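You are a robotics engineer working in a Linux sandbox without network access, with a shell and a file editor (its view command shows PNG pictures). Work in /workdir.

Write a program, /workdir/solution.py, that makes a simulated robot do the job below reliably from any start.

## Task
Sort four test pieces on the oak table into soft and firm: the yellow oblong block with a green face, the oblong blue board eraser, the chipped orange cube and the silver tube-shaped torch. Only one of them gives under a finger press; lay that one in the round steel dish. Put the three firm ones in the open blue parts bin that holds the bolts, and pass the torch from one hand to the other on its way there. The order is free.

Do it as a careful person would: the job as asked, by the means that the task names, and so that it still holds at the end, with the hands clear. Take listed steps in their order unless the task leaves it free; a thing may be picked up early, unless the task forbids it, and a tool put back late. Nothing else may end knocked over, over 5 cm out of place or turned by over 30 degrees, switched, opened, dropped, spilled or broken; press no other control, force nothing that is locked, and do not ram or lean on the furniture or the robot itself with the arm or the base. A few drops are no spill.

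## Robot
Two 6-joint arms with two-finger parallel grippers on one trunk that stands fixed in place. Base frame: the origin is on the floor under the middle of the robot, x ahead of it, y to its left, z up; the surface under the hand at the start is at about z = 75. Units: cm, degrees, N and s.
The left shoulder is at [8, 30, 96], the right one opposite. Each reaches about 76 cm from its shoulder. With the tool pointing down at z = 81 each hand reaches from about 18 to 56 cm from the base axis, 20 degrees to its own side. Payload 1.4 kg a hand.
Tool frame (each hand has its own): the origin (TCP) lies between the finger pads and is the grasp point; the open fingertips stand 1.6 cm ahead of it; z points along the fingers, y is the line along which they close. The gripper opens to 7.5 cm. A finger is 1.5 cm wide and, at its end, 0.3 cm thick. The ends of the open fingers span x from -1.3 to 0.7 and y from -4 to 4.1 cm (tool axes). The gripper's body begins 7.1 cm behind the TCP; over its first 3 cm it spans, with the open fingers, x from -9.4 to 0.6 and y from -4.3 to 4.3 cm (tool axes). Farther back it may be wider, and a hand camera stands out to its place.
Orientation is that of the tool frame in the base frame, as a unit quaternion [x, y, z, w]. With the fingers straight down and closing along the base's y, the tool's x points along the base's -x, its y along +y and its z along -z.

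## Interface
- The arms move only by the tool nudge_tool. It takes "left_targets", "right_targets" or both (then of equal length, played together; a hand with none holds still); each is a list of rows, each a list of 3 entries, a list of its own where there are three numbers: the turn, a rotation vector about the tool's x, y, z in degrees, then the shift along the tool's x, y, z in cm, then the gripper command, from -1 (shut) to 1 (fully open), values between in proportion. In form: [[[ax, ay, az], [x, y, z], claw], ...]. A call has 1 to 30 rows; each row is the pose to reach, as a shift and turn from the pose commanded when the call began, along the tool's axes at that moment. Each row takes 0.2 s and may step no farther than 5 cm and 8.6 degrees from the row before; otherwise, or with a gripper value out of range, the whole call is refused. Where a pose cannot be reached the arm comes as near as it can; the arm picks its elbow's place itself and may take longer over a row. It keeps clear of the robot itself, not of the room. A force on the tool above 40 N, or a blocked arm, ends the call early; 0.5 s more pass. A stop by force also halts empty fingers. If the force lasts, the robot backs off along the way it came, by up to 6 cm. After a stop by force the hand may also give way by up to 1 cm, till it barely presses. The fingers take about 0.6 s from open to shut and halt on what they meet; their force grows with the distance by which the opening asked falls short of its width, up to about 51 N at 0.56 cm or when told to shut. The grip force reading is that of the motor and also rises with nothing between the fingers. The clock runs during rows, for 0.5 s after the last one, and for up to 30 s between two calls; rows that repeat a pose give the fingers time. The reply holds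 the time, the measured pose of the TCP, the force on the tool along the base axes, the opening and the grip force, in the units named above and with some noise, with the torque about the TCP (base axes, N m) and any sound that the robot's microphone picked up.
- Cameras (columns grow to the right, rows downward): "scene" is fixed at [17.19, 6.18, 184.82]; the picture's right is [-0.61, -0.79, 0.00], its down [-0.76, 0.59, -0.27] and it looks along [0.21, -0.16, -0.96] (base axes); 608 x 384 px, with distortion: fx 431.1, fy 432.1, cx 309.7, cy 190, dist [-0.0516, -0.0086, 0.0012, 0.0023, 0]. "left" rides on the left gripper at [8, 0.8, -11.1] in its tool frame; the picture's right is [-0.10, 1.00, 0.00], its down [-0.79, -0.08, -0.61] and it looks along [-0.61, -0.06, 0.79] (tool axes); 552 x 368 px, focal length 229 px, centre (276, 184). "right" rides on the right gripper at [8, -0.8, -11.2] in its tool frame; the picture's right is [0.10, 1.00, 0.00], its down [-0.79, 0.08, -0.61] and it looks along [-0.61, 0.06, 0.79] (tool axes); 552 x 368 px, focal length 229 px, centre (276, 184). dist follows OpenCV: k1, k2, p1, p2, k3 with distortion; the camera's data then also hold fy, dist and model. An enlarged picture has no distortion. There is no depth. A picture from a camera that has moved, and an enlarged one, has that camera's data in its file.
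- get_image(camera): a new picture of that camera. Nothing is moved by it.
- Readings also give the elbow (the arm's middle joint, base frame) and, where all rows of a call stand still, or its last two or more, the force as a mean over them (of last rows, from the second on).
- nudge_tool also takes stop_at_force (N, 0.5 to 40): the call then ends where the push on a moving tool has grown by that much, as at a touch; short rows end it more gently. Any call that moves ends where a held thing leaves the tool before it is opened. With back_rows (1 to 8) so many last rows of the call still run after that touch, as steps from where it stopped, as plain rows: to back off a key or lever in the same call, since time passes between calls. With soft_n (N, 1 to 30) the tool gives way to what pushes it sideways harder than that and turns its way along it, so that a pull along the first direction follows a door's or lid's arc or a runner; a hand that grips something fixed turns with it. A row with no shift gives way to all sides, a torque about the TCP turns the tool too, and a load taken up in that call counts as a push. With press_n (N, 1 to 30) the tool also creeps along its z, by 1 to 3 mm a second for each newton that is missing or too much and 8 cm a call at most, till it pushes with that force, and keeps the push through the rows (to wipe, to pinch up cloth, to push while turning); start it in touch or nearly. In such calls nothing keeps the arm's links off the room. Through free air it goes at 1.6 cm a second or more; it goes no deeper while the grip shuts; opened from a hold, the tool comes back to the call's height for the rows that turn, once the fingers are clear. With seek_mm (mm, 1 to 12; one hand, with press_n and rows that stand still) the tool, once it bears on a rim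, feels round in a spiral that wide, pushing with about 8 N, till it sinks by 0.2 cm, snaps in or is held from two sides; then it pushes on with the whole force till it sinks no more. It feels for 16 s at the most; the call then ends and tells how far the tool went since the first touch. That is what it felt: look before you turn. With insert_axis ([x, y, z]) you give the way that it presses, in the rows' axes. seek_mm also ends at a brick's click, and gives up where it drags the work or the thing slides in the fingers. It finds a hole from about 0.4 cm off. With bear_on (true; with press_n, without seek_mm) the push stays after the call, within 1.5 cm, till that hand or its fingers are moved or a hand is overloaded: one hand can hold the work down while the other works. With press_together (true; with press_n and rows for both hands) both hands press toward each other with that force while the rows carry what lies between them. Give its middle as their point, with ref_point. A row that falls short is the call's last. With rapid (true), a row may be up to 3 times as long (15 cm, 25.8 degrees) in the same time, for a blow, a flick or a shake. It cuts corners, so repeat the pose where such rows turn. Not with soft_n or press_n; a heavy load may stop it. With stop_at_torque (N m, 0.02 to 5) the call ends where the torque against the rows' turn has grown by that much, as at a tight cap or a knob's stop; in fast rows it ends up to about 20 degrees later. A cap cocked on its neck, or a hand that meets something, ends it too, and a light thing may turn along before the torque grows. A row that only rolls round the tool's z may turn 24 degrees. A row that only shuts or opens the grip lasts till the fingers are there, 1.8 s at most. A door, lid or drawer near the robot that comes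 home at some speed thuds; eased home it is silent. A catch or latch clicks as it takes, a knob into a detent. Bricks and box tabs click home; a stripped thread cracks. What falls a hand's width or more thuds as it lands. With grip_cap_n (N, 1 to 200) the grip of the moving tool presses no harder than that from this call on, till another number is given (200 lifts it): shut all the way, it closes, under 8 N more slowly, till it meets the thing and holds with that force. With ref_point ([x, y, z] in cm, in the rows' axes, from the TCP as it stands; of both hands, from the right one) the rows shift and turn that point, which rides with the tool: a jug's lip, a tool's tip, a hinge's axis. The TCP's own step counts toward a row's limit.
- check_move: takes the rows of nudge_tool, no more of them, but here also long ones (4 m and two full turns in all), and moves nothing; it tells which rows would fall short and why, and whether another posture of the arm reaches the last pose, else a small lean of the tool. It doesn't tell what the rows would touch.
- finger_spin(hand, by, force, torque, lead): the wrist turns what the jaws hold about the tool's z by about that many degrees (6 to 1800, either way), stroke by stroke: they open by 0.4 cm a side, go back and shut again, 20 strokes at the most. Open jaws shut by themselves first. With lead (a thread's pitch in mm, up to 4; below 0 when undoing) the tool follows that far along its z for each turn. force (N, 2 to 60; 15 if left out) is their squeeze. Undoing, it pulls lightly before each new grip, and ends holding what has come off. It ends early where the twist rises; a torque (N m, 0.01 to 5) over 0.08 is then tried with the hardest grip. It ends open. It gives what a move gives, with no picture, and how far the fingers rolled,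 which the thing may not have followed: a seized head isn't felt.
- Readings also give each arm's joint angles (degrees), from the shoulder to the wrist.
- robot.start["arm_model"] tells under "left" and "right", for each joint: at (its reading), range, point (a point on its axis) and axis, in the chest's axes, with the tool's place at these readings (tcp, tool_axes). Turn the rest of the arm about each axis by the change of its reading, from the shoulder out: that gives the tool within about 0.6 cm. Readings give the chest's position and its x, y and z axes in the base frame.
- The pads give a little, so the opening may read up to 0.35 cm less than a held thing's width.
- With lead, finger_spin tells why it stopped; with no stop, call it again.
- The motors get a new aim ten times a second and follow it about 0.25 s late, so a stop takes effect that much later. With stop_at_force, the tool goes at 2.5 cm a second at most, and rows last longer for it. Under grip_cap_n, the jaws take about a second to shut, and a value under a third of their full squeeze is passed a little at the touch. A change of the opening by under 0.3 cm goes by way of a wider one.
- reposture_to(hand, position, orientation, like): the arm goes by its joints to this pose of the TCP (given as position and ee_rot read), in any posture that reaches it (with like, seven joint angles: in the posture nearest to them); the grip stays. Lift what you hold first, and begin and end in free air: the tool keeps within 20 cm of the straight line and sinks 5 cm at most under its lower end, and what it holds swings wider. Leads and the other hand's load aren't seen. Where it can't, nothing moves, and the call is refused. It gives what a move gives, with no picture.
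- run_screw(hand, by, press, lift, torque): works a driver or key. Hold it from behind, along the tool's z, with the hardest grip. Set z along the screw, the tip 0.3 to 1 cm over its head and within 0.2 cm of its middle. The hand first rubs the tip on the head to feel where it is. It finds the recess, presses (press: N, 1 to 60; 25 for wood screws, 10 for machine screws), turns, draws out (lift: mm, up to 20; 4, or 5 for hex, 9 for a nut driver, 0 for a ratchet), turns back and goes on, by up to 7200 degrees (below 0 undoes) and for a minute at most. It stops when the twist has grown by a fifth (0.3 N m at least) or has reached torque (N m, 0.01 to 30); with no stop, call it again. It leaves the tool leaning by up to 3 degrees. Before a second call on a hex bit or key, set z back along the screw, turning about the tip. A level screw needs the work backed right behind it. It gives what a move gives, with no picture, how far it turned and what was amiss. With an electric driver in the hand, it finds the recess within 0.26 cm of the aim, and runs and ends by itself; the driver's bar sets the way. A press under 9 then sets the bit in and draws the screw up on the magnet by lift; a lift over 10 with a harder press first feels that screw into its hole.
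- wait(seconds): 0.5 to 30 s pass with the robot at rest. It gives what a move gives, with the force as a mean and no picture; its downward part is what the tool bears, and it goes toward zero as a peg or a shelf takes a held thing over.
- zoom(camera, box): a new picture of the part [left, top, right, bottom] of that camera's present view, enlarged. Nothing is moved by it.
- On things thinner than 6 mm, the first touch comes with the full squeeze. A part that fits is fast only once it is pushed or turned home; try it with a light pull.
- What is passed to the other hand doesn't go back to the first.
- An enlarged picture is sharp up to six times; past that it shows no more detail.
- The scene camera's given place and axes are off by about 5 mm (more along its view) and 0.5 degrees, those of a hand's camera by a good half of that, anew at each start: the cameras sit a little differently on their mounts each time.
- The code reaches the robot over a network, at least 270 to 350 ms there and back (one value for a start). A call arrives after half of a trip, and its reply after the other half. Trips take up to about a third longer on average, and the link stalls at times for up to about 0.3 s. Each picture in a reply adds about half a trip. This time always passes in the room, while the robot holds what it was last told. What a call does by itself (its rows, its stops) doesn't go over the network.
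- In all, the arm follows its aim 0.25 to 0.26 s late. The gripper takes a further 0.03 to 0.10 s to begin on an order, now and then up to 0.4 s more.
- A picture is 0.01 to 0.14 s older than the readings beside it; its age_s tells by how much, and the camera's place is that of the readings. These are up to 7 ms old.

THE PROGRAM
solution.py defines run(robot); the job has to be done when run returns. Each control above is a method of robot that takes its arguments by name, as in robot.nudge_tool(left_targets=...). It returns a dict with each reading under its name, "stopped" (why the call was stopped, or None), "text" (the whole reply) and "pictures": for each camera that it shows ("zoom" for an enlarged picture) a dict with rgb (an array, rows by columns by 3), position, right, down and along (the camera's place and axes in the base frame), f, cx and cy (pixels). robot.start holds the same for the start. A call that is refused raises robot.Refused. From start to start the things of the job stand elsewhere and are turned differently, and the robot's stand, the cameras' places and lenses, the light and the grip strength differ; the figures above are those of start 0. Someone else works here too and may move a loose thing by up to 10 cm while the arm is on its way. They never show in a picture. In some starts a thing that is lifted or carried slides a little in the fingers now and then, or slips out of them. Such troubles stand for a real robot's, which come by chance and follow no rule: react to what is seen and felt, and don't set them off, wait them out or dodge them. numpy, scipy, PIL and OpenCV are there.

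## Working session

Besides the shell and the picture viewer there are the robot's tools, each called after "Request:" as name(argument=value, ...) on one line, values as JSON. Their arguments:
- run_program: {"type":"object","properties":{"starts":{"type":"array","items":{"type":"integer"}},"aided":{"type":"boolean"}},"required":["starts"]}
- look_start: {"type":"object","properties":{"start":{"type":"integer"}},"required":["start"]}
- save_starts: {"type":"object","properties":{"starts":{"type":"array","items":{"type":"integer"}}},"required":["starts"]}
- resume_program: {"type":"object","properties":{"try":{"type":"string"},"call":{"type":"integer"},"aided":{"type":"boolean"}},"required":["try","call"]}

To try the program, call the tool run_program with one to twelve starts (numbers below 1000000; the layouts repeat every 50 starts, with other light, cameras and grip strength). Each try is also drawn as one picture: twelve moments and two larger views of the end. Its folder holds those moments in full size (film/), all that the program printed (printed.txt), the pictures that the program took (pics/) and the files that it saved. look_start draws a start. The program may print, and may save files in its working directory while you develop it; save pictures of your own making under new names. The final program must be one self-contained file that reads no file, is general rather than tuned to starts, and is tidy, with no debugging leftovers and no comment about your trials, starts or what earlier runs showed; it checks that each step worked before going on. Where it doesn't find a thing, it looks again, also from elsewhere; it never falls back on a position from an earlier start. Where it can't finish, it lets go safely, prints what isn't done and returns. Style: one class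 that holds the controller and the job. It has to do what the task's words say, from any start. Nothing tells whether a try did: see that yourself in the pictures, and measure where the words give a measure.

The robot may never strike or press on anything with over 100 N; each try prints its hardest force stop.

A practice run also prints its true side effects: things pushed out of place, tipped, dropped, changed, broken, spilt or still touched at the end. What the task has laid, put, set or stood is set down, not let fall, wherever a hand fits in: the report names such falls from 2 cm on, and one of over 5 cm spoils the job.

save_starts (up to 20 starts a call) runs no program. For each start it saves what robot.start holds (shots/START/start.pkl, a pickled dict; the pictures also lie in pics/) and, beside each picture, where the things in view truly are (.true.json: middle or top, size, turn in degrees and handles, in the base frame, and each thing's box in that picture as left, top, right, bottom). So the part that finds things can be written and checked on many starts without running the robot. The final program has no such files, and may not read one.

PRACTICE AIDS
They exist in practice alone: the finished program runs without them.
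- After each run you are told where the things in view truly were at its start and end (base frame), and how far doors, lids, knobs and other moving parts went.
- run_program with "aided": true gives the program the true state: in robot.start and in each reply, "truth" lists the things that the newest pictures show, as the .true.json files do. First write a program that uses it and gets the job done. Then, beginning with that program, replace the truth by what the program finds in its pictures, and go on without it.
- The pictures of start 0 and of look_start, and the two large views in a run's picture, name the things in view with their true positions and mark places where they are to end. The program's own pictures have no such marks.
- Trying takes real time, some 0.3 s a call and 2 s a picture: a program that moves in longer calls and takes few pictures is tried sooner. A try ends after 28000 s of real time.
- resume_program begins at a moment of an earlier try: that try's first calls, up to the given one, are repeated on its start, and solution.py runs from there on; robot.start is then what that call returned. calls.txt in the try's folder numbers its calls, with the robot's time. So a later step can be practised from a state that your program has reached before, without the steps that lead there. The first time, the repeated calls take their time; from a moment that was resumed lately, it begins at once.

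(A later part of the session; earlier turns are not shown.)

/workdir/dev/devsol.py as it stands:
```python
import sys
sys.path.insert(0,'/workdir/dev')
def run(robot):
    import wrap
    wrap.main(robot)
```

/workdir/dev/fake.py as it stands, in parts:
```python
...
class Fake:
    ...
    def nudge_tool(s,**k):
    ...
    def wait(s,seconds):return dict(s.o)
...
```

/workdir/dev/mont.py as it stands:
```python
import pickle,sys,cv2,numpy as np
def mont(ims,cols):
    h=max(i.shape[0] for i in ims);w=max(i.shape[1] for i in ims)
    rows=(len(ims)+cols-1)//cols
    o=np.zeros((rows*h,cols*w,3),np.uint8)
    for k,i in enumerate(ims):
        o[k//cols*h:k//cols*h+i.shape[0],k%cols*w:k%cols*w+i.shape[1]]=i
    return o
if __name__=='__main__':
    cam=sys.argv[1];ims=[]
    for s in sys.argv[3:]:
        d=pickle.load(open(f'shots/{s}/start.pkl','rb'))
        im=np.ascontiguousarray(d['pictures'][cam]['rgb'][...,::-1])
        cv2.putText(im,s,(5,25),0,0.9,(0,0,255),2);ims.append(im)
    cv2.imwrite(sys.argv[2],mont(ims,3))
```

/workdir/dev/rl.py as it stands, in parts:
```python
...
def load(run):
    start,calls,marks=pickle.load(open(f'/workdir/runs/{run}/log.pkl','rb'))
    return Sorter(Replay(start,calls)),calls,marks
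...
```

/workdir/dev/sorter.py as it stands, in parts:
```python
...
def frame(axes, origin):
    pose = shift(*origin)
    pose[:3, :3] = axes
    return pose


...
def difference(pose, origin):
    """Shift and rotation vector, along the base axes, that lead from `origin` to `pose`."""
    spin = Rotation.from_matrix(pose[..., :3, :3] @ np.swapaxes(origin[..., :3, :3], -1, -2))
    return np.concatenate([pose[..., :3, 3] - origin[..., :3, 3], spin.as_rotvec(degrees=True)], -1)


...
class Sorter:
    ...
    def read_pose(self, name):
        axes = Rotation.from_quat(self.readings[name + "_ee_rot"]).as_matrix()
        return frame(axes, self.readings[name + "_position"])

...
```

```bash
cd /workdir; dev/L 010_start3 7 42
```

```text
 7 7.0 fit sponge [0.06 -0.12 0. 0. 0. -1.3] [0.95]
 7 7.0 plan_carry sponge 1.9 right [1.3 0. 0.8] [0.34 0. -0.94]
 7 7.0 pick right sponge [1.3 0. 0.8]
 8 19.0 travel r [32.99 -11.81 84.4] miss [0.1 0. 0.4 0.6 -0.3 0.3] lag [0. 0. 0.] n 1 Fz 2.0
 9 19.0 look r [-0.22 -1.17 -0.19 -3.01 2.75 0.31] [116 132] [2, 2]
 9 19.0 fit sponge [-0.19 -0.01 0. 0. 0. 0.6] [0.96]
 10 21.7 glide r [32.8 -11.8 81.2] miss [0.4 -0. 0.4 0.1 -0.5 -0.] lag [0. 0. 0.] n 1 Fz 1.1
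 11 23.2 settle r [32.8 -11.8 81.2] miss [-0.1 -0.1 -0. 0. -0.3 0.1] lag [-0.3 0. -0.3] n 1 Fz 1.5
 12 23.2 look r [-0.13 -1.27 -0.25 -3.11 2.58 0.34] [90 94] [3, 3]
 12 23.2 fit sponge [0.31 0.07 0. 0. 0. -0.1] [0.94]
 13 25.7 settle r [33.11 -11.74 81.2] miss [-0.2 -0.1 -0.2 -0.2 0.3 0.1] lag [-0.3 0.1 -0.3] n 1 Fz 1.8
 14 27.9 glide r [33.11 -11.74 77.4] miss [-0. 0.1 0.1 -0.1 0.1 0.3] lag [-0.3 0.1 -0.3] n 1 Fz 1.2
 14 27.9 settle r [33.11 -11.74 77.4] miss [-0. 0.1 0.1 -0.1 0.1 0.3] lag [-0.3 0.1 -0.3] n 0 Fz 1.2
 15 30.0 squeeze r 4 5.81 3.2 [32.93 -11.7 77.33] [32.0, -11.5, 76.6] 
 16 31.8 squeeze r 14 4.39 6.9 [32.93 -11.69 77.33] [32.0, -11.5, 76.6] 
 17 32.8 squeeze r 4 4.06 8.4 [32.94 -11.69 77.34] [32.0, -11.5, 76.6] 
 18 34.8 INHAND r [1.37 0.11 0.43] [1.31 0. 0.31] 4.06
 18 34.8 glide r [33.11 -11.74 81.9] miss [-0.6 -0.3 -0.9 -0.9 1.3 0.3] lag [-0.3 0.1 -0.3] n 1 Fz -3.1 [31.5, -11.8, 80.2] 
 19 36.3 settle r [33.11 -11.74 81.9] miss [-0.2 -0.1 -0.2 -0. 0.5 -0.3] lag [0.2 0.3 0.4] n 1 Fz -2.6 [31.8, -11.5, 80.7] 
 20 36.3 look r [-0.26 -1.13 -0.28 -3.22 2.55 0.31] [92 98] [3, 3]
 21 36.3 fit sponge [0.01 0. -0.4 -0. -0. 0.] [0.94, 0.0]
 21 36.3 lay right dish
 22 41.6 INHAND r [4.85 0.87 1.92] [1.44 0. 0.69] 4.06
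 22 41.6 travel r [60.87 -22.35 88.14] miss [0.4 0.6 1.1 0.6 -1.7 -0.4] lag [0.2 0.3 0.4] n 1 Fz -2.3 [57.5, -21.3, 85.7] 
 23 41.6 look r [-3.17 -0.75 -2.48 -5.08 10.8 1.41] [16 17] [3, 3]
 24 41.6 fit sponge [0.16 0. 0.51 0. -0.6 0.] [0.89, 0.0]
 24 41.6 fit dish [0.28 -0.68 0. 0. 0. -0.7] [0.36]
 25 44.9 INHAND r [-0.42 0.3 -0.19] [1.13 -0. 0.27] 4.06
 25 44.9 settle r [61.12 -23.06 88.14] miss [-0.1 0. -0.3 0.1 0.6 0.] lag [-0.1 -0.1 -0.5] n 1 Fz -1.5 [61.4, -22.6, 88.2] 
 26 46.9 INHAND r [-2.67 0.37 -1.44] [1.13 -0. 0.27] 4.06
 26 46.9 glide r [61.12 -23.06 84.64] miss [-0.2 -0. -1.2 -0.2 1.6 -0.1] lag [-0.1 -0.1 -0.5] n 1 Fz 1.4 [63.1, -22.4, 85.6] 
 27 48.6 INHAND r [-1.3 0.33 -0.17] [1.13 -0. 0.27] 4.06
 27 48.6 glide r [61.12 -23.06 82.34] miss [-0.3 -0.1 -0.6 0. 1. -0.1] lag [-0. -0.1 0.2] n 1 Fz -0.9 [62.1, -22.6, 82.3] 
 28 50.2 glide r [61.12 -23.06 80.74] miss [-0.1 -0. -0. 0.1 0. 0.3] lag [0.1 -0.1 0.6] n 1 Fz -0.1 [62.4, -22.6, 81.2] 
 29 52.0 glide r [61.12 -23.06 79.74] miss [-0.1 -0. 0.1 0.1 0. 0.3] lag [0.2 -0. 0.6] n 1 Fz -0.7 [62.4, -22.6, 80.5] 
 30 53.8 glide r [61.12 -23.06 78.84] miss [0.2 0. 0.9 0.2 -0.8 -0.] lag [0.2 -0. 0.6] n 1 Fz 1.1 [62.7, -22.5, 80.4] 
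 31 55.6 glide r [61.12 -23.06 78.04] miss [0.3 0. 1.4 0.2 -1. 0.1] lag [0.1 -0.1 0.6] n 1 Fz -0.3 [62.8, -22.5, 80.2] 
 32 57.5 glide r [61.12 -23.06 77.24] miss [0.4 0. 1.8 0.3 -1.2 0.1] lag [-0.1 -0.1 0.6] n 1 Fz 3.1 [62.9, -22.5, 79.9] 
 33 59.3 glide r [61.12 -23.06 76.44] miss [0.4 0.1 2.5 0.1 -1.1 0.] lag [-0.3 -0.1 0.6] n 1 Fz 3.6 [62.9, -22.5, 79.8] 
 33 59.3 lower r [61.12 -23.06 79.14] miss [0.4 0.1 -0.2 0.1 -1.1 0.] lag [-0.3 -0.1 0.6] n 8 Fz 3.6 [62.9, -22.5, 79.8] 
 34 62.2 open_to r 7.5 7.49 0.2 [61.65 -22.9 79.34] [62.9, -22.4, 79.6] 
 35 65.6 survey
 36 70.0 travel r [17.41 -54.46 99.01] miss [0.3 -0.3 -0.1 -0.5 0.1 0.9] lag [0. 0. 0.] n 1 Fz 3.0
 40 70.0 dish [59.31 -22.44 77.1] -8 14.8 0.51 [59.7, -22.2, 77.1] -64.0 0
 40 70.0 bin [54.94 2.88 79.5] -1 14.0 0.89 [55.0, 3.0, 79.5] -90.0 0
 40 70.0 eraser [35.12 14. 76.5] 46 5.0 0.74 [35.3, 14.0, 76.5] -135.0 0
 40 70.0 torch [48.94 29.44 76.94] -1 4.4 0.68 [49.0, 29.4, 77.2] -1.0 0
 40 70.0 cube [43.75 -7.88 76.5] -74 3.0 0.78 [43.9, -7.8, 76.5] -165.0 0
 40 70.0 sponge [62.88 -22.56 78.] 4 6.6 0.9 dish [62.8, -22.3, 79.6] 
 41 70.0 fit cube [0.04 -0.07 0. 0. 0. -1.2] [0.86]
 41 70.0 plan_carry cube 1.6 right [0. 0. 0.7] [0. 0. -1.]
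 41 70.0 pick right cube [0. 0. 0.7]
 42 82.9 travel r [43.69 -7.94 84.2] miss [-0.1 -0.1 0.4 0.3 0.1 0.] lag [0. 0. 0.] n 1 Fz -0.2
```

View /workdir/runs/010_start3/film.png

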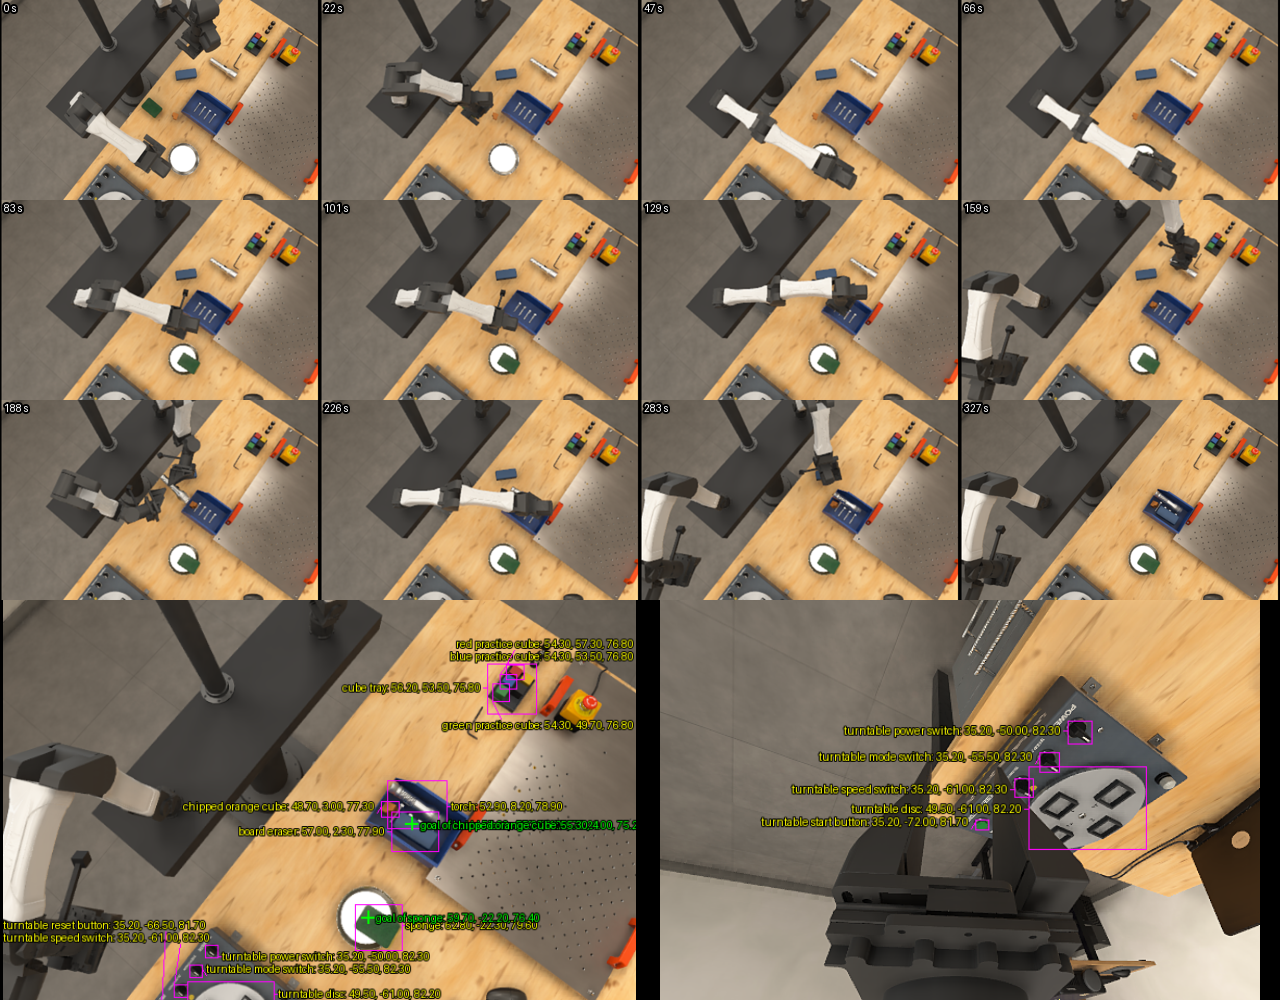

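```bash
cd /workdir; dev/L 010_start3 95 135 | grep -v "settle.* n 0" | cut -c1-170; for s in 0 3 4 5 6 11; do echo start $s; dev/L 010_start$s 0 | grep " look " | awk '{printf "%s %s %s %s %s | %s %s %s %s %s\n",$1,$4,$5,$6,$7,$8,$9,$10,$11,$12}' | awk '{n=$NF; gsub(/\]/,"",n); if (n+0<45) print}'; done
```

```text
 95 188.1 settle r [33.93 -6.24 93.08] miss [-0.2 0.2 -0.3 0.2 0.4 0.2] lag [-0.2 0.1 -0.3] n 1 Fz -4.6
 96 188.1 look l [-0.01 -0.02 -1.08 3.87 -5.41 -0.8] [43 52] [2, 2]
 97 188.1 fit torch [0.05 0. 0.03 0. -0. 0.] [0.48, 0.68]
 98 192.0 INHAND l [-2.71 0.04 1.79] [-2.7 0. 2.07] 2.93
 98 192.0 glide r [37.61 -0.31 91.56] miss [-0.4 -0.1 -0.1 0.3 -0.5 0.6] lag [-0.2 0.1 -0.3] n 1 Fz 0.1
102 197.7 settle r [37.61 -0.31 91.56] miss [0.2 0.1 0.1 0.2 -0.2 -0.1] lag [0.3 0.2 0.5] n 4 Fz -1.1
103 201.7 squeeze r 14 2.95 15.6 [37.78 -0.21 91.73] [36.7, 0.4, 91.4] -13.0 73
104 203.2 squeeze r 200 2.9 57.9 [37.76 -0.18 91.74] [36.7, 0.4, 91.5] -13.0 73
105 206.2 INHAND r [1.41 -0.1 -0.21] [1.11 0. -0.31] 2.9
105 206.2 open_to l 7.5 7.49 0.0 [33.51 0.95 91.51] [36.5, 0.3, 90.9] -12.0 75
106 208.6 glide l [30.76 7.37 92.43] miss [0.1 -0.1 0. -0.2 0.2 0.1] lag [0. 0. 0.] n 1 Fz -2.6
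107 213.5 travel l [17.41 54.48 99.01] miss [0.1 -0.1 -0.2 -0.6 -0.3 0.2] lag [0. 0. 0.] n 1 Fz -0.3
108 213.5 look r [1.01 -0.35 -1.88 -2.63 3.01 -0.97] [37 50] [6, 6]
109 213.5 fit torch [0.28 -0. -0.24 0. -0.6 0.] [-0.01, 0.67]
109 213.5 lay right bin
110 218.9 INHAND r [5.08 -3.31 0.57] [0.94 -0. 0.02] 2.88
110 218.9 travel r [55.85 5.94 88.15] miss [0.3 -0. 2. 0.4 -0.9 -0.6] lag [0.3 0.2 2.] n 1 Fz -0.1 [51.7, 4.0, 86.7] -2.0 133
111 218.9 look r [1.01 -0.35 -1.88 -2.63 3.01 -0.97] 0 [6, 6]
112 218.9 fit torch [0.15 0. 1.28 0. -1.9 0.] [0.67, 0.0]
112 218.9 fit bin [-0.06 0.12 0. 0. 0. -0.] [0.3, 0.89]
113 222.4 INHAND r [0.57 0.94 -3.08] [0.36 -0. -1.14] 2.88
113 222.4 travel r [55.66 6.09 87.6] miss [-0.4 -0.4 -0.4 -1.7 2.2 -0.7] lag [0.3 0.2 2.] n 1 Fz 0.4 [53.8, 5.6, 90.1] -2.0 129
114 222.4 look r [1.01 -0.35 -1.88 -2.63 3.01 -0.97] [7 10] [6, 6]
115 222.4 fit torch [-0.54 0. -2.27 0. -7.5 0.] [0.52, 0.0]
115 222.4 fit bin [-2.14 1.67 0. 0. 0. 2.5] [0.75]
116 226.0 INHAND r [2.21 -0.37 -1.27] [1.57 -0. 0.85] 2.88
116 226.0 travel r [53.22 7.81 88.35] miss [-0.1 -0.5 -0.4 -2.2 1.5 -1.] lag [0.3 0.2 2.] n 1 Fz 0.4 [50.8, 6.6, 88.3] 4.0 125
117 226.0 look r [1.01 -0.35 -1.88 -2.63 3.01 -0.97] [24 35] [6, 6]
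118 226.0 fit torch [-0.91 0. 1.26 -0. 10. -0.] [0.64, 0.0]
118 226.0 fit bin [1.12 -0.42 0. 0. 0. -2.5] [0.8]
121 232.1 settle r [54.49 7.41 88.35] miss [-0. 0. 0.1 0.2 -0.2 0.1] lag [0.5 0.3 1.] n 3 Fz -0.4 [52.1, 7.0, 88.8] 3.0 122
122 234.2 glide r [54.49 7.41 84.85] miss [0.1 -0.2 0.1 0.1 -0.1 -0.1] lag [0.5 0.3 1.] n 1 Fz 0.1 [52.2, 6.9, 85.2] 3.0 122
123 235.9 glide r [54.49 7.41 82.55] miss [0. -0.1 0.5 0.3 -0.3 0.] lag [0.5 0.4 0.9] n 1 Fz 0.2 [52.3, 6.9, 83.4] 3.0 122
124 237.6 glide r [54.49 7.41 80.95] miss [0.1 -0.1 0.2 0.1 0. -0.] lag [0.5 0.4 0.7] n 1 Fz 0.4 [52.3, 6.9, 81.6] 3.0 122
125 239.4 glide r [54.49 7.41 79.95] miss [0.1 0.1 0.3 0.5 -0. -0.2] lag [0.5 0.4 0.6] n 1 Fz 1.2 [52.3, 7.0, 80.7] 3.0 122
126 241.2 glide r [54.49 7.41 79.05] miss [0. 0.2 1.1 0.5 0.1 -0.3] lag [0.4 0.4 0.6] n 1 Fz 0.9 [52.4, 7.1, 80.6] 3.0 123
127 243.1 glide r [54.49 7.41 78.25] miss [0.2 0.2 1.5 1. -0.1 -0.5] lag [0.4 0.3 0.6] n 1 Fz 2.7 [52.5, 7.1, 80.3] 4.0 124
128 245.0 glide r [54.49 7.41 77.45] miss [0.1 0.1 1.3 0.6 0.2 -0.5] lag [0.3 0.2 0.6] n 1 Fz 1.8 [52.5, 6.9, 79.5] 7.0 128
129 246.8 INHAND r [1.81 -0.02 -1.77] [2.24 -0. -0.55] 2.83
129 246.8 glide r [54.49 7.41 76.65] miss [0.1 0.1 1.9 0.8 0. -0.4] lag [0.2 0.1 0.6] n 1 Fz 2.0 [52.5, 6.9, 79.5] 8.0 129
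129 246.8 lower r [54.49 7.41 79.35] miss [0.1 0.1 -0.8 0.8 0. -0.4] lag [0.2 0.1 0.6] n 8 Fz 2.0 [52.5, 6.9, 79.5] 8.0 129
130 249.0 open_to r 3.9 3.89 0.0 [54.98 7.85 78.48] [52.6, 7.4, 78.9] 5.0 143
131 252.3 survey
133 259.5 travel r [17.41 -54.46 99.01] miss [0.2 -0.4 0. 0.4 -0.3 0.] lag [0. 0. 0.] n 2 Fz 1.8
start 0
18 r [-0.3 -0.83 -0.01 | -1. -1.19 2.92] [37 40]
106 r [-0.59 -0.33 -0.62 | -2.59 -1.26 1.96] [34 44]
start 3
23 r [-3.17 -0.75 -2.48 | -5.08 10.8 1.41] [16 17]
91 l [-0.17 -0.03 -0.86 | 4.08 -5.28 -0.81] [36 43]
94 r [1.29 -0.17 -1.66 | -1.94 3.26 -1.43] [36 44]
111 r [1.01 -0.35 -1.88 | -2.63 3.01 -0.97] 0 [6,
114 r [1.01 -0.35 -1.88 | -2.63 3.01 -0.97] [7 10]
117 r [1.01 -0.35 -1.88 | -2.63 3.01 -0.97] [24 35]
154 l [-0.69 0.09 -0.45 | 5.01 0.16 -6.21] [23 25]
start 4
113 r [0.22 1.32 0.81 | 0.84 -6.79 1.3] [34 38]
115 l [0.34 1.15 0.14 | -2.98 -5.58 -0.37] [21 31]
124 r [0.51 0.95 0.82 | 1.87 -5.99 1.15] [29 30]
150 r [0.48 0.66 -0.2 | 0.48 -2.85 3.97] [11 24]
164 r [0.28 0.95 -0.23 | -0.23 -0.22 3.75] [36 40]
start 5
54 r [-0.03 -0.38 -0.41 | 1.33 0.09 1.25] [24 24]
106 r [-0.2 -0.66 -0.05 | 1.15 -0.47 1.63] [29 33]
109 r [-0.15 -0.3 -0.32 | 0.88 -0.44 1.3] [30 32]
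135 l [0.37 -0.04 -0.09 | 1.53 -0.91 -0.8] [37 40]
start 6
23 r [-0.09 0.46 0.24 | 1.39 -1.22 2.05] [32 37]
26 r [-0.14 0.29 0.11 | 1.34 -1.23 1.56] [40 44]
103 r [-0.15 0.57 0.21 | -0.38 -1.07 1.99] [29 33]
116 r [-0.54 0.55 0.17 | -0.42 -1.03 2.13] [36 39]
119 r [-0.72 1.09 -0.04 | 0.21 -1.25 1.23] [14 16]
142 l [-0.08 1.83 -0.19 | 2.42 0.59 2.5] [40 43]
150 l [0.07 1.82 -0.29 | 2.38 1.21 2.64] [39 43]
154 l [0.07 1.82 -0.29 | 2.38 1.21 2.64] 0 [5,
157 l [0.07 1.82 -0.29 | 2.38 1.21 2.64] 0 [5,
160 l [0.07 1.82 -0.29 | 2.38 1.21 2.64] 0 [5,
start 11
97 l [0.48 -1.99 0. | 1.01 6.38 -1.25] [23 40]
105 l [0.9 -1.68 -0.96 | 0.52 10.72 -0.79] [19 33]
110 l [0.84 -0.6 -0.39 | 4.38 3.74 -0.39] [16 21]
115 l [0.36 -0.16 -1.68 | 2.56 1.28 -1.59] [26 29]
118 r [-0.11 -1. -0.31 | -1.1 0.18 -0.86] [33 33]
127 r [-0.1 -1.09 -0.12 | -0.81 0.89 -0.17] [32 38]
130 r [0.35 -1.33 0.24 | -0.8 3.94 -0.04] [24 43]
```

```bash
cd /workdir; python - <<'E'
import sys;sys.path.insert(0,'dev')
from rl import *
S,calls,marks=load('010_start3')
print([(m['call'],m['arm'][0],m['caller']) for m in marks])
E
```

```text
[(6, 'l', 'survey'), (6, 'r', 'survey'), (9, 'r', 'confirm'), (12, 'r', 'confirm'), (20, 'r', 'check_hold'), (23, 'r', 'check_hold'), (43, 'r', 'confirm'), (46, 'r', 'confirm'), (53, 'r', 'check_hold'), (56, 'r', 'check_hold'), (75, 'l', 'confirm'), (78, 'l', 'confirm'), (87, 'l', 'check_hold'), (91, 'l', 'check_hold'), (94, 'r', 'hand_over'), (96, 'l', 'check_hold'), (108, 'r', 'check_hold'), (111, 'r', 'check_hold'), (114, 'r', 'check_hold'), (117, 'r', 'check_hold'), (140, 'l', 'confirm'), (142, 'l', 'confirm'), (151, 'l', 'check_hold'), (154, 'l', 'check_hold')]
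```

```bash
cd /workdir; cat > dev/t_err.py <<'E'
import sys;sys.path.insert(0,'/workdir/dev')
from rl import *
run,arm,name,a,b=sys.argv[1:6]
S,calls,marks=load(run)
ref=None
for i,(n,k,o) in enumerate(calls,1):
    if not int(a)<=i<=int(b):continue
    t=[t for t in o.get('truth') or [] if 'centre' in t and t['name'].endswith(name) and 'practice' not in t['name']]
    if arm+'_position' in o:P=frame(Rotation.from_quat(o[arm+'_ee_rot']).as_matrix(),o[arm+'_position']);J=np.array(o[arm+'_joint angles'])
    if not t:print(i,n,'no truth');continue
    c=np.array(t[0]['centre'])
    if ref is None:ref=(c-P[:3,3])@P[:3,:3]
    print(i,n[:5],o.get('time_s'),len(k.get(arm+'_targets',[])),P[:3,3].round(1),(c-P[:3,3]-P[:3,:3]@ref).round(1),J[[0,1,3,4,5,6]].round(1))
E
python dev/t_err.py 010_start3 right sponge 17 34; python dev/t_err.py 010_start3 right torch 105 128;  python dev/t_err.py 010_start3 right cube 51 68
```

```text
17 nudge 32.8 1 [ 33.1 -10.4  77.6] [0. 0. 0.] [ 37.   22.1 130.2   8.3 101.5  37.8]
18 nudge 34.8 6 [ 32.7 -10.7  81.3] [-0.1  0.  -0.1] [ 37.   15.8 127.3  18.9 101.5  37.7]
19 nudge 36.3 3 [ 33.  -10.5  82. ] [-0.1  0.1 -0.3] [ 36.9  14.8 127.   19.  101.5  38.1]
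20 get_i None 0 [ 33.  -10.5  82. ] [-0.1  0.1 -0.3] [ 36.9  14.8 127.   19.  101.5  38.1]
21 zoom None 0 [ 33.  -10.5  82. ] [-0.1  0.1 -0.3] [ 36.9  14.8 127.   19.  101.5  38.1]
22 nudge 41.6 14 [ 61.5 -20.7  89.5] [-3.2  0.6 -2.8] [ 8.7 64.2 26.5 64.8 87.7  2.9]
23 get_i None 0 [ 61.5 -20.7  89.5] [-3.5  0.5 -3. ] [ 8.7 64.2 26.5 64.8 87.7  2.9]
24 zoom None 0 [ 61.5 -20.7  89.5] [-4.9  0.3 -5. ] [ 8.7 64.2 26.5 64.8 87.7  2.9]
25 nudge 44.9 5 [ 64.1 -22.3  90.4] [-2.   0.8 -1. ] [ 6.5 63.9 26.9 58.8 87.   2.6]
26 nudge 46.9 6 [ 64.1 -22.3  85.9] [-0.2  1.1  0.8] [ 6.5 62.4 39.7 48.4 87.   2.6]
27 nudge 48.6 4 [ 64.  -22.4  84.2] [-1.1  1.  -0.8] [ 6.4 60.9 46.8 42.2 86.9  2.6]
28 nudge 50.2 4 [ 64.2 -22.3  83.2] [-1.1  0.9 -0.8] [ 6.4 60.9 49.3 38.8 86.8  2.4]
29 nudge 52.0 5 [ 64.2 -22.3  82.4] [-1.   0.9 -0.7] [ 6.4 61.  51.  37.  86.9  2.4]
30 nudge 53.8 5 [ 64.5 -22.3  82.2] [-1.   0.9 -0.6] [ 6.5 61.1 51.5 35.5 87.   2.6]
31 nudge 55.6 5 [ 64.6 -22.3  81.9] [-1.   1.  -0.6] [ 6.4 61.2 52.1 34.6 86.9  2.6]
32 nudge 57.5 5 [ 64.6 -22.3  81.5] [-1.   0.9 -0.4] [ 6.5 61.5 52.4 33.8 87.   2.6]
33 nudge 59.3 5 [ 64.7 -22.2  81.4] [-1.   0.9 -0.4] [ 6.5 61.8 52.1 33.8 87.1  2.7]
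34 nudge 62.2 5 [ 64.8 -22.2  81.8] [-1.2  0.9 -1. ] [ 6.5 61.5 51.8 33.9 86.9  2.8]
105 nudge 206.2 0 [36.4 -0.1 92.9] [-0.  0. -0.] [ 27.7  22.2 148.2 -71.   58.   72.6]
106 nudge 208.6 0 [36.4 -0.1 92.9] [0. 0. 0.] [ 27.7  22.2 148.2 -71.   58.   72.6]
107 nudge 213.5 0 [36.4 -0.1 92.8] [0. 0. 0.] [ 27.7  22.2 148.2 -70.9  58.   72.6]
108 get_i None 0 [36.4 -0.1 92.8] [0. 0. 0.] [ 27.7  22.2 148.2 -70.9  58.   72.6]
109 zoom None 0 [36.4 -0.1 92.8] [0. 0. 0.] [ 27.7  22.2 148.2 -70.9  58.   72.6]
110 nudge 218.9 14 [55.1  6.3 92.1] [-3.3 -1.  -3.8] [31.4 65.2 24.5 55.8 80.8 38.4]
111 get_i None 0 [55.1  6.3 92.1] [-3.7 -1.2 -4.5] [31.4 65.2 24.5 55.8 80.8 38.4]
112 zoom None 0 [55.1  6.3 92.1] [-3.9 -1.3 -4.5] [31.4 65.2 24.5 55.8 80.8 38.4]
113 nudge 222.4 3 [54.2  6.  89.1] [-0.2  0.9  2.5] [32.  61.8 36.6 49.4 81.9 37.8]
114 get_i None 0 [54.2  6.  89.1] [-0.2  0.9  1.9] [32.  61.8 36.6 49.4 81.9 37.8]
115 zoom None 0 [54.2  6.  89.1] [-0.8  0.5  0.3] [32.  61.8 36.6 49.4 81.9 37.8]
116 nudge 226.0 4 [52.1  7.7 89.9] [-1.2  0.1  0.1] [32.  58.2 44.1 44.3 72.3 36. ]
117 get_i None 0 [52.1  7.7 89.9] [-1.2  0.1  0.1] [32.  58.2 44.1 44.3 72.3 36. ]
118 zoom None 0 [52.1  7.7 89.9] [-1.2  0.1  0.1] [32.  58.2 44.1 44.3 72.3 36. ]
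119 nudge 229.2 4 [53.2  8.  91.1] [-1.3  0.3  0.1] [31.5 57.7 43.7 41.7 71.7 36.9]
120 nudge 230.7 3 [53.5  7.8 91. ] [-1.3  0.4  0.1] [31.2 57.8 44.  41.1 71.6 37.2]
121 nudge 232.1 3 [53.5  7.8 90.3] [-1.3  0.3  0.2] [31.1 58.  45.  40.2 71.6 37.2]
122 nudge 234.2 6 [53.5  7.6 86.8] [-1.3  0.4  0.1] [31.  58.9 51.3 33.4 71.5 37.2]
123 nudge 235.9 5 [53.5  7.7 84.9] [-1.1  0.3  0.2] [31.1 59.7 54.1 29.5 71.6 37.3]
124 nudge 237.6 4 [53.5  7.7 83. ] [-1.1  0.3  0.3] [31.  61.2 55.6 26.8 71.6 37.3]
125 nudge 239.4 5 [53.6  7.8 82.2] [-1.2  0.2  0.2] [31.1 61.9 56.2 25.2 71.5 37.5]
126 nudge 241.2 5 [53.5  8.  82. ] [-1.   0.2  0.3] [31.2 62.1 56.3 24.8 71.4 37.9]
127 nudge 243.1 5 [53.6  8.  81.6] [-1.1  0.2  0.4] [31.1 62.5 56.9 23.5 71.2 38.1]
128 nudge 245.0 5 [53.6  7.9 80.6] [-1.   0.1  0.6] [31.1 63.4 57.1 22.8 71.4 38. ]
51 nudge 99.4 6 [43.2 -7.4 80.4] [0. 0. 0.] [ 25.1  40.5  91.3  45.9  88.9 101.6]
52 nudge 100.8 3 [43.8 -7.2 81.4] [-0.1 -0.   0.1] [ 25.1  39.7  90.1  46.7  88.9 101.6]
53 get_i None 0 [43.8 -7.2 81.4] [-0.1 -0.   0.1] [ 25.1  39.7  90.1  46.7  88.9 101.6]
54 zoom None 0 [43.8 -7.2 81.4] [-0.1 -0.   0.1] [ 25.1  39.7  90.1  46.7  88.9 101.6]
55 nudge 107.5 21 [47.9  2.7 85.8] [-1.7 -2.  -1.3] [37.4 67.  27.9 72.6 97.5 38. ]
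56 get_i None 0 [47.9  2.7 85.8] [-1.3 -1.7 -0.8] [37.4 67.  27.9 72.6 97.5 38. ]
57 zoom None 0 [47.9  2.7 85.8] [-1.1 -1.5 -0.4] [37.4 67.  27.9 72.6 97.5 38. ]
58 nudge 110.9 4 [48.5  3.5 86.8] [-2.3 -2.6 -2.1] [37.8 68.2 23.5 73.2 97.6 37.9]
59 nudge 113.0 6 [48.9  3.8 84.4] [-0.4 -1.1  0.7] [37.8 67.  31.4 66.  97.7 37.8]
60 nudge 114.8 5 [48.3  3.6 81.3] [-0.7 -1.4 -0.3] [37.9 66.2 39.8 59.7 97.7 37.8]
61 nudge 116.5 4 [48.7  3.9 80.7] [-0.7 -1.4 -0.3] [38.  66.5 40.7 57.4 97.7 37.8]
62 nudge 118.7 7 [48.6  3.9 79.4] [-0.7 -1.4 -0.3] [37.9 67.3 42.1 55.3 97.3 37.8]
63 nudge 120.5 5 [48.5  3.8 78.5] [-0.7 -1.4 -0.2] [38.  67.5 43.7 53.8 97.3 37.8]
64 nudge 122.3 5 [48.6  3.8 78.4] [-0.7 -1.3 -0.1] [37.9 68.  43.  54.  97.3 37.8]
65 nudge 124.2 5 [48.6  3.9 78.3] [-0.7 -1.3 -0.2] [37.9 68.1 43.  53.9 97.3 37.8]
66 nudge 126.0 5 [48.6  3.8 77.5] [-0.9 -1.3  0.4] [37.9 69.  43.1 53.2 97.3 37.8]
67 nudge 129.4 13 [47.6  3.  89.4] [  0.   -0.5 -11.6] [37.9 63.9 25.8 75.3 97.3 37.8]
68 nudge 134.6 22 [ 18.4 -52.9  99.6] [ 29.8  56.1 -21.6] [-64.1  -2.8 103.   69.2  86.6   2. ]
```

```bash
cd /workdir; cat > dev/t_err2.py <<'E'
import sys,glob,os;sys.path.insert(0,'/workdir/dev')
from rl import *
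for d in sorted(glob.glob('runs/%s*'%sys.argv[1])):
    run=os.path.basename(d)
    S,calls,marks=load(run);st=S.robot.start
    def cam(p):return frame(np.stack([p[k] for k in('right','down','along')],1),p['position'])
    M={a:np.linalg.inv(S.read_pose(a))@cam(st['pictures'][a]) for a in('left','right')}
    for i,(n,k,o) in enumerate(calls,1):
        if 'left_position' in o:S.readings=o
        if n=='get_image':
            a=k['camera'];p=o['pictures'][a];d=difference(cam(p)@np.linalg.inv(M[a]),S.read_pose(a));J=np.array(S.readings[a+'_joint angles'])
            if np.linalg.norm(d[:3])>0.15 or J[3]<45:print(run,i,a[0],d.round(1),J[[0,1,3,4,5,6]].round(0),p.get('age_s'))
E
python dev/t_err2.py 010; python - <<'E'
import sys;sys.path.insert(0,'dev')
from rl import *
S,calls,marks=load('010_start3')
print(calls[21][2]['text'][:900]); print(calls[22][2]['text'][:300]);print(calls[22][2].keys(),calls[22][2]['pictures']['right'].keys())
print(np.array(S.robot.start['arm_model']['right']['range']))
E
```

```text
010_start0 54 l [-0.  -0.  -0.   0.1 -0.   0. ] [33. 60. 38. 73. 92. 35.] 0.026
010_start0 106 r [ 0.  -0.  -0.  -0.1 -0.  -0. ] [31. 64. 31. 51. 83. 35.] 0.029
010_start11 46 l [-0.1 -0.1 -0.  -0.1  0.1 -0.1] [56. 39. 86. 63. 84. 35.] 0.04
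010_start11 74 l [-0.   0.1 -0.  -0.1  0.1  0.1] [34. 60. 40. 81. 85. 38.] 0.03
010_start11 95 l [-0.1  0.1 -0.   0.   0.  -0. ] [-14.   7. 129.  43.  94. 103.] 0.051
010_start11 97 l [-0.1  0.1 -0.   0.1 -0.1 -0.1] [-14.  10. 135.  32.  97. 102.] 0.054
010_start11 162 l [ 0.  -0.   0.  -0.1 -0.1  0. ] [30. 61. 32. 67. 91. 31.] 0.055
010_start3 23 r [ 0.1  0.1  0.6 -0.  -0.7 -0. ] [ 9. 64. 26. 65. 88.  3.] 0.041
010_start3 56 r [-0.1 -0.1 -0.4 -0.4  0.4 -0. ] [37. 67. 28. 73. 98. 38.] 0.026
010_start3 111 r [-0.   0.   0.3  0.2 -0.1  0. ] [31. 65. 24. 56. 81. 38.] 0.031
010_start3 114 r [-0.2 -0.1 -1.1 -0.7  1.2 -0.1] [32. 62. 37. 49. 82. 38.] 0.02
010_start3 117 r [-0.   0.  -0.  -0.1  0.2  0.1] [32. 58. 44. 44. 72. 36.] 0.02
010_start3 151 l [ 0.1 -0.1  0.1 -0.2 -0.1 -0.1] [ 35.  23. 117.  37. 118.  86.] 0.021
010_start4 54 r [ 0.  -0.   0.   0.1 -0.   0. ] [31. 60. 40. 82. 83. 33.] 0.05
010_start5 54 r [ 0.  -0.  -0.   0.1  0.2  0. ] [ 43.  63.  40.  43. 120.  34.] 0.104
010_start5 72 l [ 0.2 -0.1 -0.  -0.  -0.  -0.1] [  4.  38.  84.  60.  76. -98.] 0.084
010_start5 83 l [ 0.1 -0.1 -0.   0.  -0.  -0.1] [  4.  41.  86.  55.  76. -98.] 0.093
010_start5 106 r [-0.   0.  -0.1  0.   0.2 -0. ] [38. 62. 41. 34. 94. 48.] 0.087
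010_start5 109 r [-0.   0.  -0.   0.2  0.2  0.1] [ 40.  61.  44.  32. 104.  44.] 0.118
010_start6 26 r [-0. -0.  0.  0.  0.  0.] [  2.  59.  42.  45.  76. -21.] 0.072
010_start6 119 r [-0.1 -0.  -0.2  0.   0.3  0.1] [24. 64. 36. 40. 76. 35.] 0.095
010_start6 150 l [-0.1 -0.   0.1 -0.   0.1 -0. ] [ 36.  44.  82.  55.  53. -96.] 0.08
010_start6 154 l [ 0.   0.   0.1 -0.1 -0.1  0. ] [ 33.  61.  40.  34. 103.  27.] 0.082
time_s: 41.6
left_position: [17.46, 54.46, 98.76]
left_ee_rot: [-0.537, 0.838, 0.054, 0.084]
left_ft_force: [0.6, 0.9, 0.6]
left_ft_torque: [0.0, 0.06, 0.04]
left_gripper_width: 7.49
left_finger_force: 0.1
left_joint angles: [-64.9, -1.4, 0.0, 103.4, 66.6, 90.1, 0.4]
left_elbow: [6.59, 31.2, 122.41]
right_position: [61.53, -20.67, 89.53]
right_ee_rot: [-0.053, 0.976, 0.041, 0.209]
right_ft_force: [-13.3, -0.7, -2.3]
right_ft_torque: [0.01, -0.06, -0.1]
right_gripper_width: 4.06
right_finger_force: 7.5
right_joint angles: [8.7, 64.2, 0.0, 26.5, 64.8, 87.7, 2.9]
right_elbow: [31.49, -26.1, 107.52]
right joints allow a turn about the tool's z of: [110.0, -120.0]
chest position: [0.0, 0.01, 96.01]
chest axes: [[1.0, 0.0, 0.0], [0.0, 1.0, 0.0], [0.0, 0.0, 1.0]]
taken
dict_keys(['stopped', 'text', 'taken', 'truth', 'pictures']) dict_keys(['position', 'right', 'down', 'along', 'f', 'cx', 'cy', 'age_s', 'rgb'])
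[[-148.  173.]
 [ -88.  118.]
 [   0.    0.]
 [   2.  175.]
 [ -88.   88.]
 [   2.  178.]
 [-118.  118.]]
```

```bash
cd /workdir; cp solution.py dev/devsol.py; cat > solution.py <<'E'
import sys,pickle
sys.path.insert(0,'/workdir/dev')
import numpy as np
from scipy.spatial.transform import Rotation as R
def run(robot):
    F=open('osc.txt','w')
    def show(o,tag):
        t=[t for t in o.get('truth') or [] if t['name']=='sponge']
        print(tag,o['time_s'],o['right_position'],t[0]['centre'] if t else '',o['right_joint angles'][1:5],o['right_ft_force'],file=F,flush=True)
    for i in range(16):o=robot.wait(seconds=0.5);show(o,'w')
    def go(o,d,n):
        v=R.from_quat(o['right_ee_rot']).inv().apply(d);s=(1-np.cos(np.linspace(0,np.pi,n+1)[1:]))/2
        o=robot.nudge_tool(right_targets=[[[0,0,0],(v*k).tolist(),-1] for k in s]);show(o,'go%s'%(d,))
        for i in range(5):o=robot.wait(seconds=0.5);show(o,'w')
        return o
    o=go(o,(0,0,-6),8);o=go(o,(0,0,6),20);o=go(o,(0,0,-3),3);o=go(o,(0,0,3),2)
E
```

```text
(no output)
```

Request:
resume_program(try="010_start3", call=23, aided=true)

```text
start 3: the program ran to its end; ended at 100 s after 40 calls; force stops 0; side effects: sponge is still touched; picture: runs/011_start3/film.png
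truly, at the start (base frame, cm): sponge middle [32.0, -11.6, 76.6]; parts dish top [59.7, -22.2, 76.4], turned -63.0 degrees; torch middle [49.0, 29.4, 77.2], turned -1.0 degrees; blue parts bin top [55.0, 3.0, 75.2], turned -90.0 degrees; board eraser middle [35.3, 14.0, 76.5], turned -135.0 degrees; chipped orange cube middle [43.9, -7.8, 76.5], turned -165.0 degrees; turntable power switch middle [35.2, -50.0, 82.3], turned to 0.0 degrees (shut 0.0, open 60.0); steel parts dish middle [59.7, -22.2, 77.1], turned -63.0 degrees; turntable mode switch middle [35.2, -55.5, 82.3], turned to 0.0 degrees (shut 0.0, open 60.0); turntable speed switch middle [35.2, -61.0, 82.3], turned to 0.0 degrees (shut 0.0, open 60.0); turntable disc middle [49.5, -61.0, 82.2], turned to 0.0 degrees (shut 0.0, open 360.0); bolt middle [50.4, 3.0, 76.2], turned -90.0 degrees; turntable reset button middle [35.2, -66.5, 81.7], slid to -0.0 (shut 0.0, open 0.3); blue parts bin middle [55.0, 3.0, 79.5], turned -90.0 degrees; bolt middle [53.6, 3.0, 76.2], turned -90.0 degrees; bolt middle [56.8, 3.0, 76.2], turned -90.0 degrees
truly, at the end (base frame, cm): sponge middle [58.6, -21.4, 87.8]; torch middle [49.0, 29.4, 77.2], turned -1.0 degrees; blue parts bin top [55.0, 3.0, 75.2], turned -90.0 degrees; board eraser middle [35.3, 14.0, 76.5], turned -135.0 degrees; chipped orange cube middle [43.9, -7.8, 76.5], turned -165.0 degrees; steel parts dish middle [59.7, -22.2, 77.1], turned -63.0 degrees; blue parts bin middle [55.0, 3.0, 79.5], turned -90.0 degrees; bolt middle [60.0, 3.0, 76.2], turned -90.0 degrees; bolt middle [56.8, 3.0, 76.2], turned -90.0 degrees; bolt middle [53.6, 3.0, 76.2], turned -90.0 degrees; bolt middle [50.4, 3.0, 76.2], turned -90.0 degrees; memory stick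 middle [89.1, -26.5, 76.0], turned -155.0 degrees; laptop lid middle [87.2, -47.3, 87.5], turned to 113.1 degrees (shut 0.0, open 113.0); turntable power switch middle [35.2, -50.0, 82.3], turned to 0.0 degrees (shut 0.0, open 60.0); computer mouse middle [98.8, -17.5, 76.8], turned 122.0 degrees; turntable disc middle [49.5, -61.0, 82.2], turned to 0.0 degrees (shut 0.0, open 360.0)
truly, parts that move: turntable power switch turns from 0 (shut) to 60 (open) degrees: 0 at the start, 0 to 0 on the way, 0 at the end; turntable mode switch turns from 0 (shut) to 60 (open) degrees: 0 at the start, 0 to 0 on the way, 0 at the end; turntable speed switch turns from 0 (shut) to 60 (open) degrees: 0 at the start, 0 to 0 on the way, 0 at the end; turntable disc turns from 0 (shut) to 360 (open) degrees: 0 at the start, 0 to 0 on the way, 0 at the end; turntable reset button slides from 0 (shut) to 3 (open) mm: -0 at the start, -0 to -0 on the way, -0 at the end; laptop lid turns from 0 (shut) to 113 (open) degrees: 113.1 at the start, 113.1 to 113.1 on the way, 113.1 at the end
```

```bash
cd /workdir; cp dev/devsol.py solution.py; cat $(ls -td runs/*/ | head -1)osc.txt
```

```text
w 43.4 [61.15, -20.72, 88.94] [56.9, -21.4, 85.3] [65.0, 0.0, 25.9, 65.9] [-9.1, -0.6, -1.4]
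w 44.7 [61.03, -20.72, 88.69] [58.0, -21.3, 87.0] [65.1, 0.0, 26.3, 65.9] [-14.5, -1.6, -3.3]
w 46.0 [61.03, -20.72, 88.68] [58.0, -21.3, 87.0] [65.1, 0.0, 26.3, 65.9] [-14.6, -2.0, -4.0]
w 47.3 [61.03, -20.73, 88.67] [57.9, -21.3, 86.9] [65.1, 0.0, 26.3, 65.9] [-14.2, -2.5, -3.7]
w 48.6 [61.02, -20.73, 88.67] [57.9, -21.3, 86.9] [65.1, 0.0, 26.3, 65.9] [-14.5, -2.1, -4.1]
w 49.9 [61.02, -20.74, 88.66] [57.9, -21.3, 86.9] [65.1, 0.0, 26.3, 65.9] [-13.7, -1.9, -4.5]
w 51.3 [61.02, -20.74, 88.65] [57.9, -21.3, 86.9] [65.1, 0.0, 26.3, 65.9] [-14.4, -2.4, -2.8]
w 52.6 [61.02, -20.75, 88.65] [57.9, -21.3, 86.9] [65.1, 0.0, 26.3, 65.9] [-15.0, -2.3, -3.7]
w 53.9 [61.02, -20.75, 88.64] [57.9, -21.3, 86.9] [65.1, 0.0, 26.3, 65.9] [-14.8, -1.3, -4.4]
w 55.2 [61.02, -20.77, 88.63] [57.9, -21.3, 86.9] [65.1, 0.0, 26.3, 65.9] [-14.8, -2.2, -3.5]
w 56.5 [61.01, -20.78, 88.62] [57.9, -21.3, 86.9] [65.1, 0.0, 26.3, 65.9] [-13.7, -2.1, -3.9]
w 57.8 [61.01, -20.78, 88.62] [57.9, -21.3, 86.9] [65.1, 0.0, 26.3, 65.9] [-13.8, -2.2, -3.1]
w 59.1 [61.01, -20.79, 88.61] [57.9, -21.3, 86.9] [65.1, 0.0, 26.3, 65.9] [-14.9, -0.9, -3.2]
w 60.5 [61.01, -20.79, 88.6] [57.9, -21.3, 86.9] [65.1, 0.0, 26.3, 65.9] [-14.7, -2.2, -3.1]
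w 61.8 [61.01, -20.79, 88.6] [57.9, -21.3, 86.9] [65.2, 0.0, 26.3, 65.9] [-14.2, -1.9, -3.7]
w 63.1 [61.01, -20.8, 88.59] [57.9, -21.3, 86.9] [65.2, 0.0, 26.3, 65.9] [-14.2, -1.2, -4.0]
go(0, 0, -6) 65.5 [61.43, -20.75, 81.98] [60.4, -21.0, 81.9] [64.9, 0.0, 41.8, 50.8] [14.4, 1.7, -0.2]
w 66.8 [61.17, -20.78, 81.69] [59.1, -21.2, 80.3] [64.9, 0.0, 42.4, 50.8] [12.7, 1.5, -0.9]
w 68.2 [61.17, -20.79, 81.7] [59.1, -21.2, 80.3] [64.9, 0.0, 42.4, 50.8] [11.8, 2.0, -1.2]
w 69.5 [61.16, -20.79, 81.7] [59.1, -21.2, 80.3] [64.9, 0.0, 42.4, 50.8] [12.2, 1.9, -0.5]
w 70.8 [61.16, -20.79, 81.71] [59.1, -21.2, 80.3] [64.9, 0.0, 42.5, 50.8] [11.7, 2.5, -0.7]
w 72.1 [61.16, -20.79, 81.72] [59.1, -21.2, 80.3] [64.9, 0.0, 42.5, 50.8] [11.9, 2.1, -1.2]
go(0, 0, 6) 76.9 [61.27, -20.89, 89.04] [58.1, -21.4, 87.2] [64.9, 0.0, 26.0, 65.7] [-11.6, -0.6, -2.5]
w 78.2 [61.17, -20.92, 88.9] [58.1, -21.4, 87.2] [64.9, 0.0, 26.3, 65.7] [-13.4, -2.1, -4.2]
w 79.6 [61.17, -20.93, 88.89] [58.1, -21.4, 87.2] [64.9, 0.0, 26.3, 65.7] [-14.1, -1.6, -3.3]
w 80.9 [61.17, -20.93, 88.88] [58.1, -21.4, 87.2] [64.9, 0.0, 26.3, 65.7] [-13.8, -0.9, -2.9]
w 82.3 [61.16, -20.94, 88.87] [58.1, -21.4, 87.2] [64.9, 0.0, 26.3, 65.7] [-13.1, -1.5, -3.5]
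w 83.6 [61.16, -20.94, 88.86] [58.1, -21.5, 87.1] [64.9, 0.0, 26.3, 65.7] [-14.1, -1.8, -3.5]
go(0, 0, -3) 85.0 [60.94, -21.01, 84.69] [60.3, -21.1, 85.6] [64.3, 0.0, 36.7, 57.6] [15.0, 3.5, 0.8]
w 86.3 [60.92, -20.98, 84.26] [58.7, -21.4, 82.8] [64.6, 0.0, 37.0, 57.1] [14.1, 3.1, 0.4]
w 87.7 [60.92, -20.98, 84.27] [58.7, -21.4, 82.8] [64.6, 0.0, 37.0, 57.1] [14.8, 2.1, -0.4]
w 89.0 [60.92, -20.99, 84.28] [58.7, -21.4, 82.8] [64.6, 0.0, 37.1, 57.1] [14.1, 2.3, 1.4]
w 90.4 [60.91, -20.99, 84.29] [58.7, -21.4, 82.8] [64.6, 0.0, 37.1, 57.1] [13.9, 2.5, -1.1]
w 91.7 [60.91, -20.99, 84.3] [58.7, -21.4, 82.8] [64.6, 0.0, 37.1, 57.1] [14.6, 1.9, -0.6]
go(0, 0, 3) 92.9 [61.64, -20.89, 89.97] [58.2, -21.5, 86.9] [63.0, 0.0, 28.0, 63.8] [-12.1, -2.3, -1.8]
w 94.2 [61.31, -20.94, 89.52] [58.6, -21.4, 87.8] [63.4, 0.0, 28.0, 64.5] [-11.7, -0.9, -0.9]
w 95.5 [61.32, -20.94, 89.52] [58.6, -21.4, 87.8] [63.4, 0.0, 28.0, 64.5] [-11.5, -0.4, -0.8]
w 96.8 [61.32, -20.94, 89.52] [58.6, -21.4, 87.8] [63.4, 0.0, 28.0, 64.5] [-10.8, -2.0, -1.5]
w 98.1 [61.33, -20.94, 89.52] [58.6, -21.4, 87.8] [63.4, 0.0, 28.0, 64.5] [-10.7, -1.2, -1.6]
w 99.4 [61.33, -20.95, 89.52] [58.6, -21.4, 87.8] [63.4, 0.0, 28.0, 64.5] [-10.9, -0.5, -1.2]
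```

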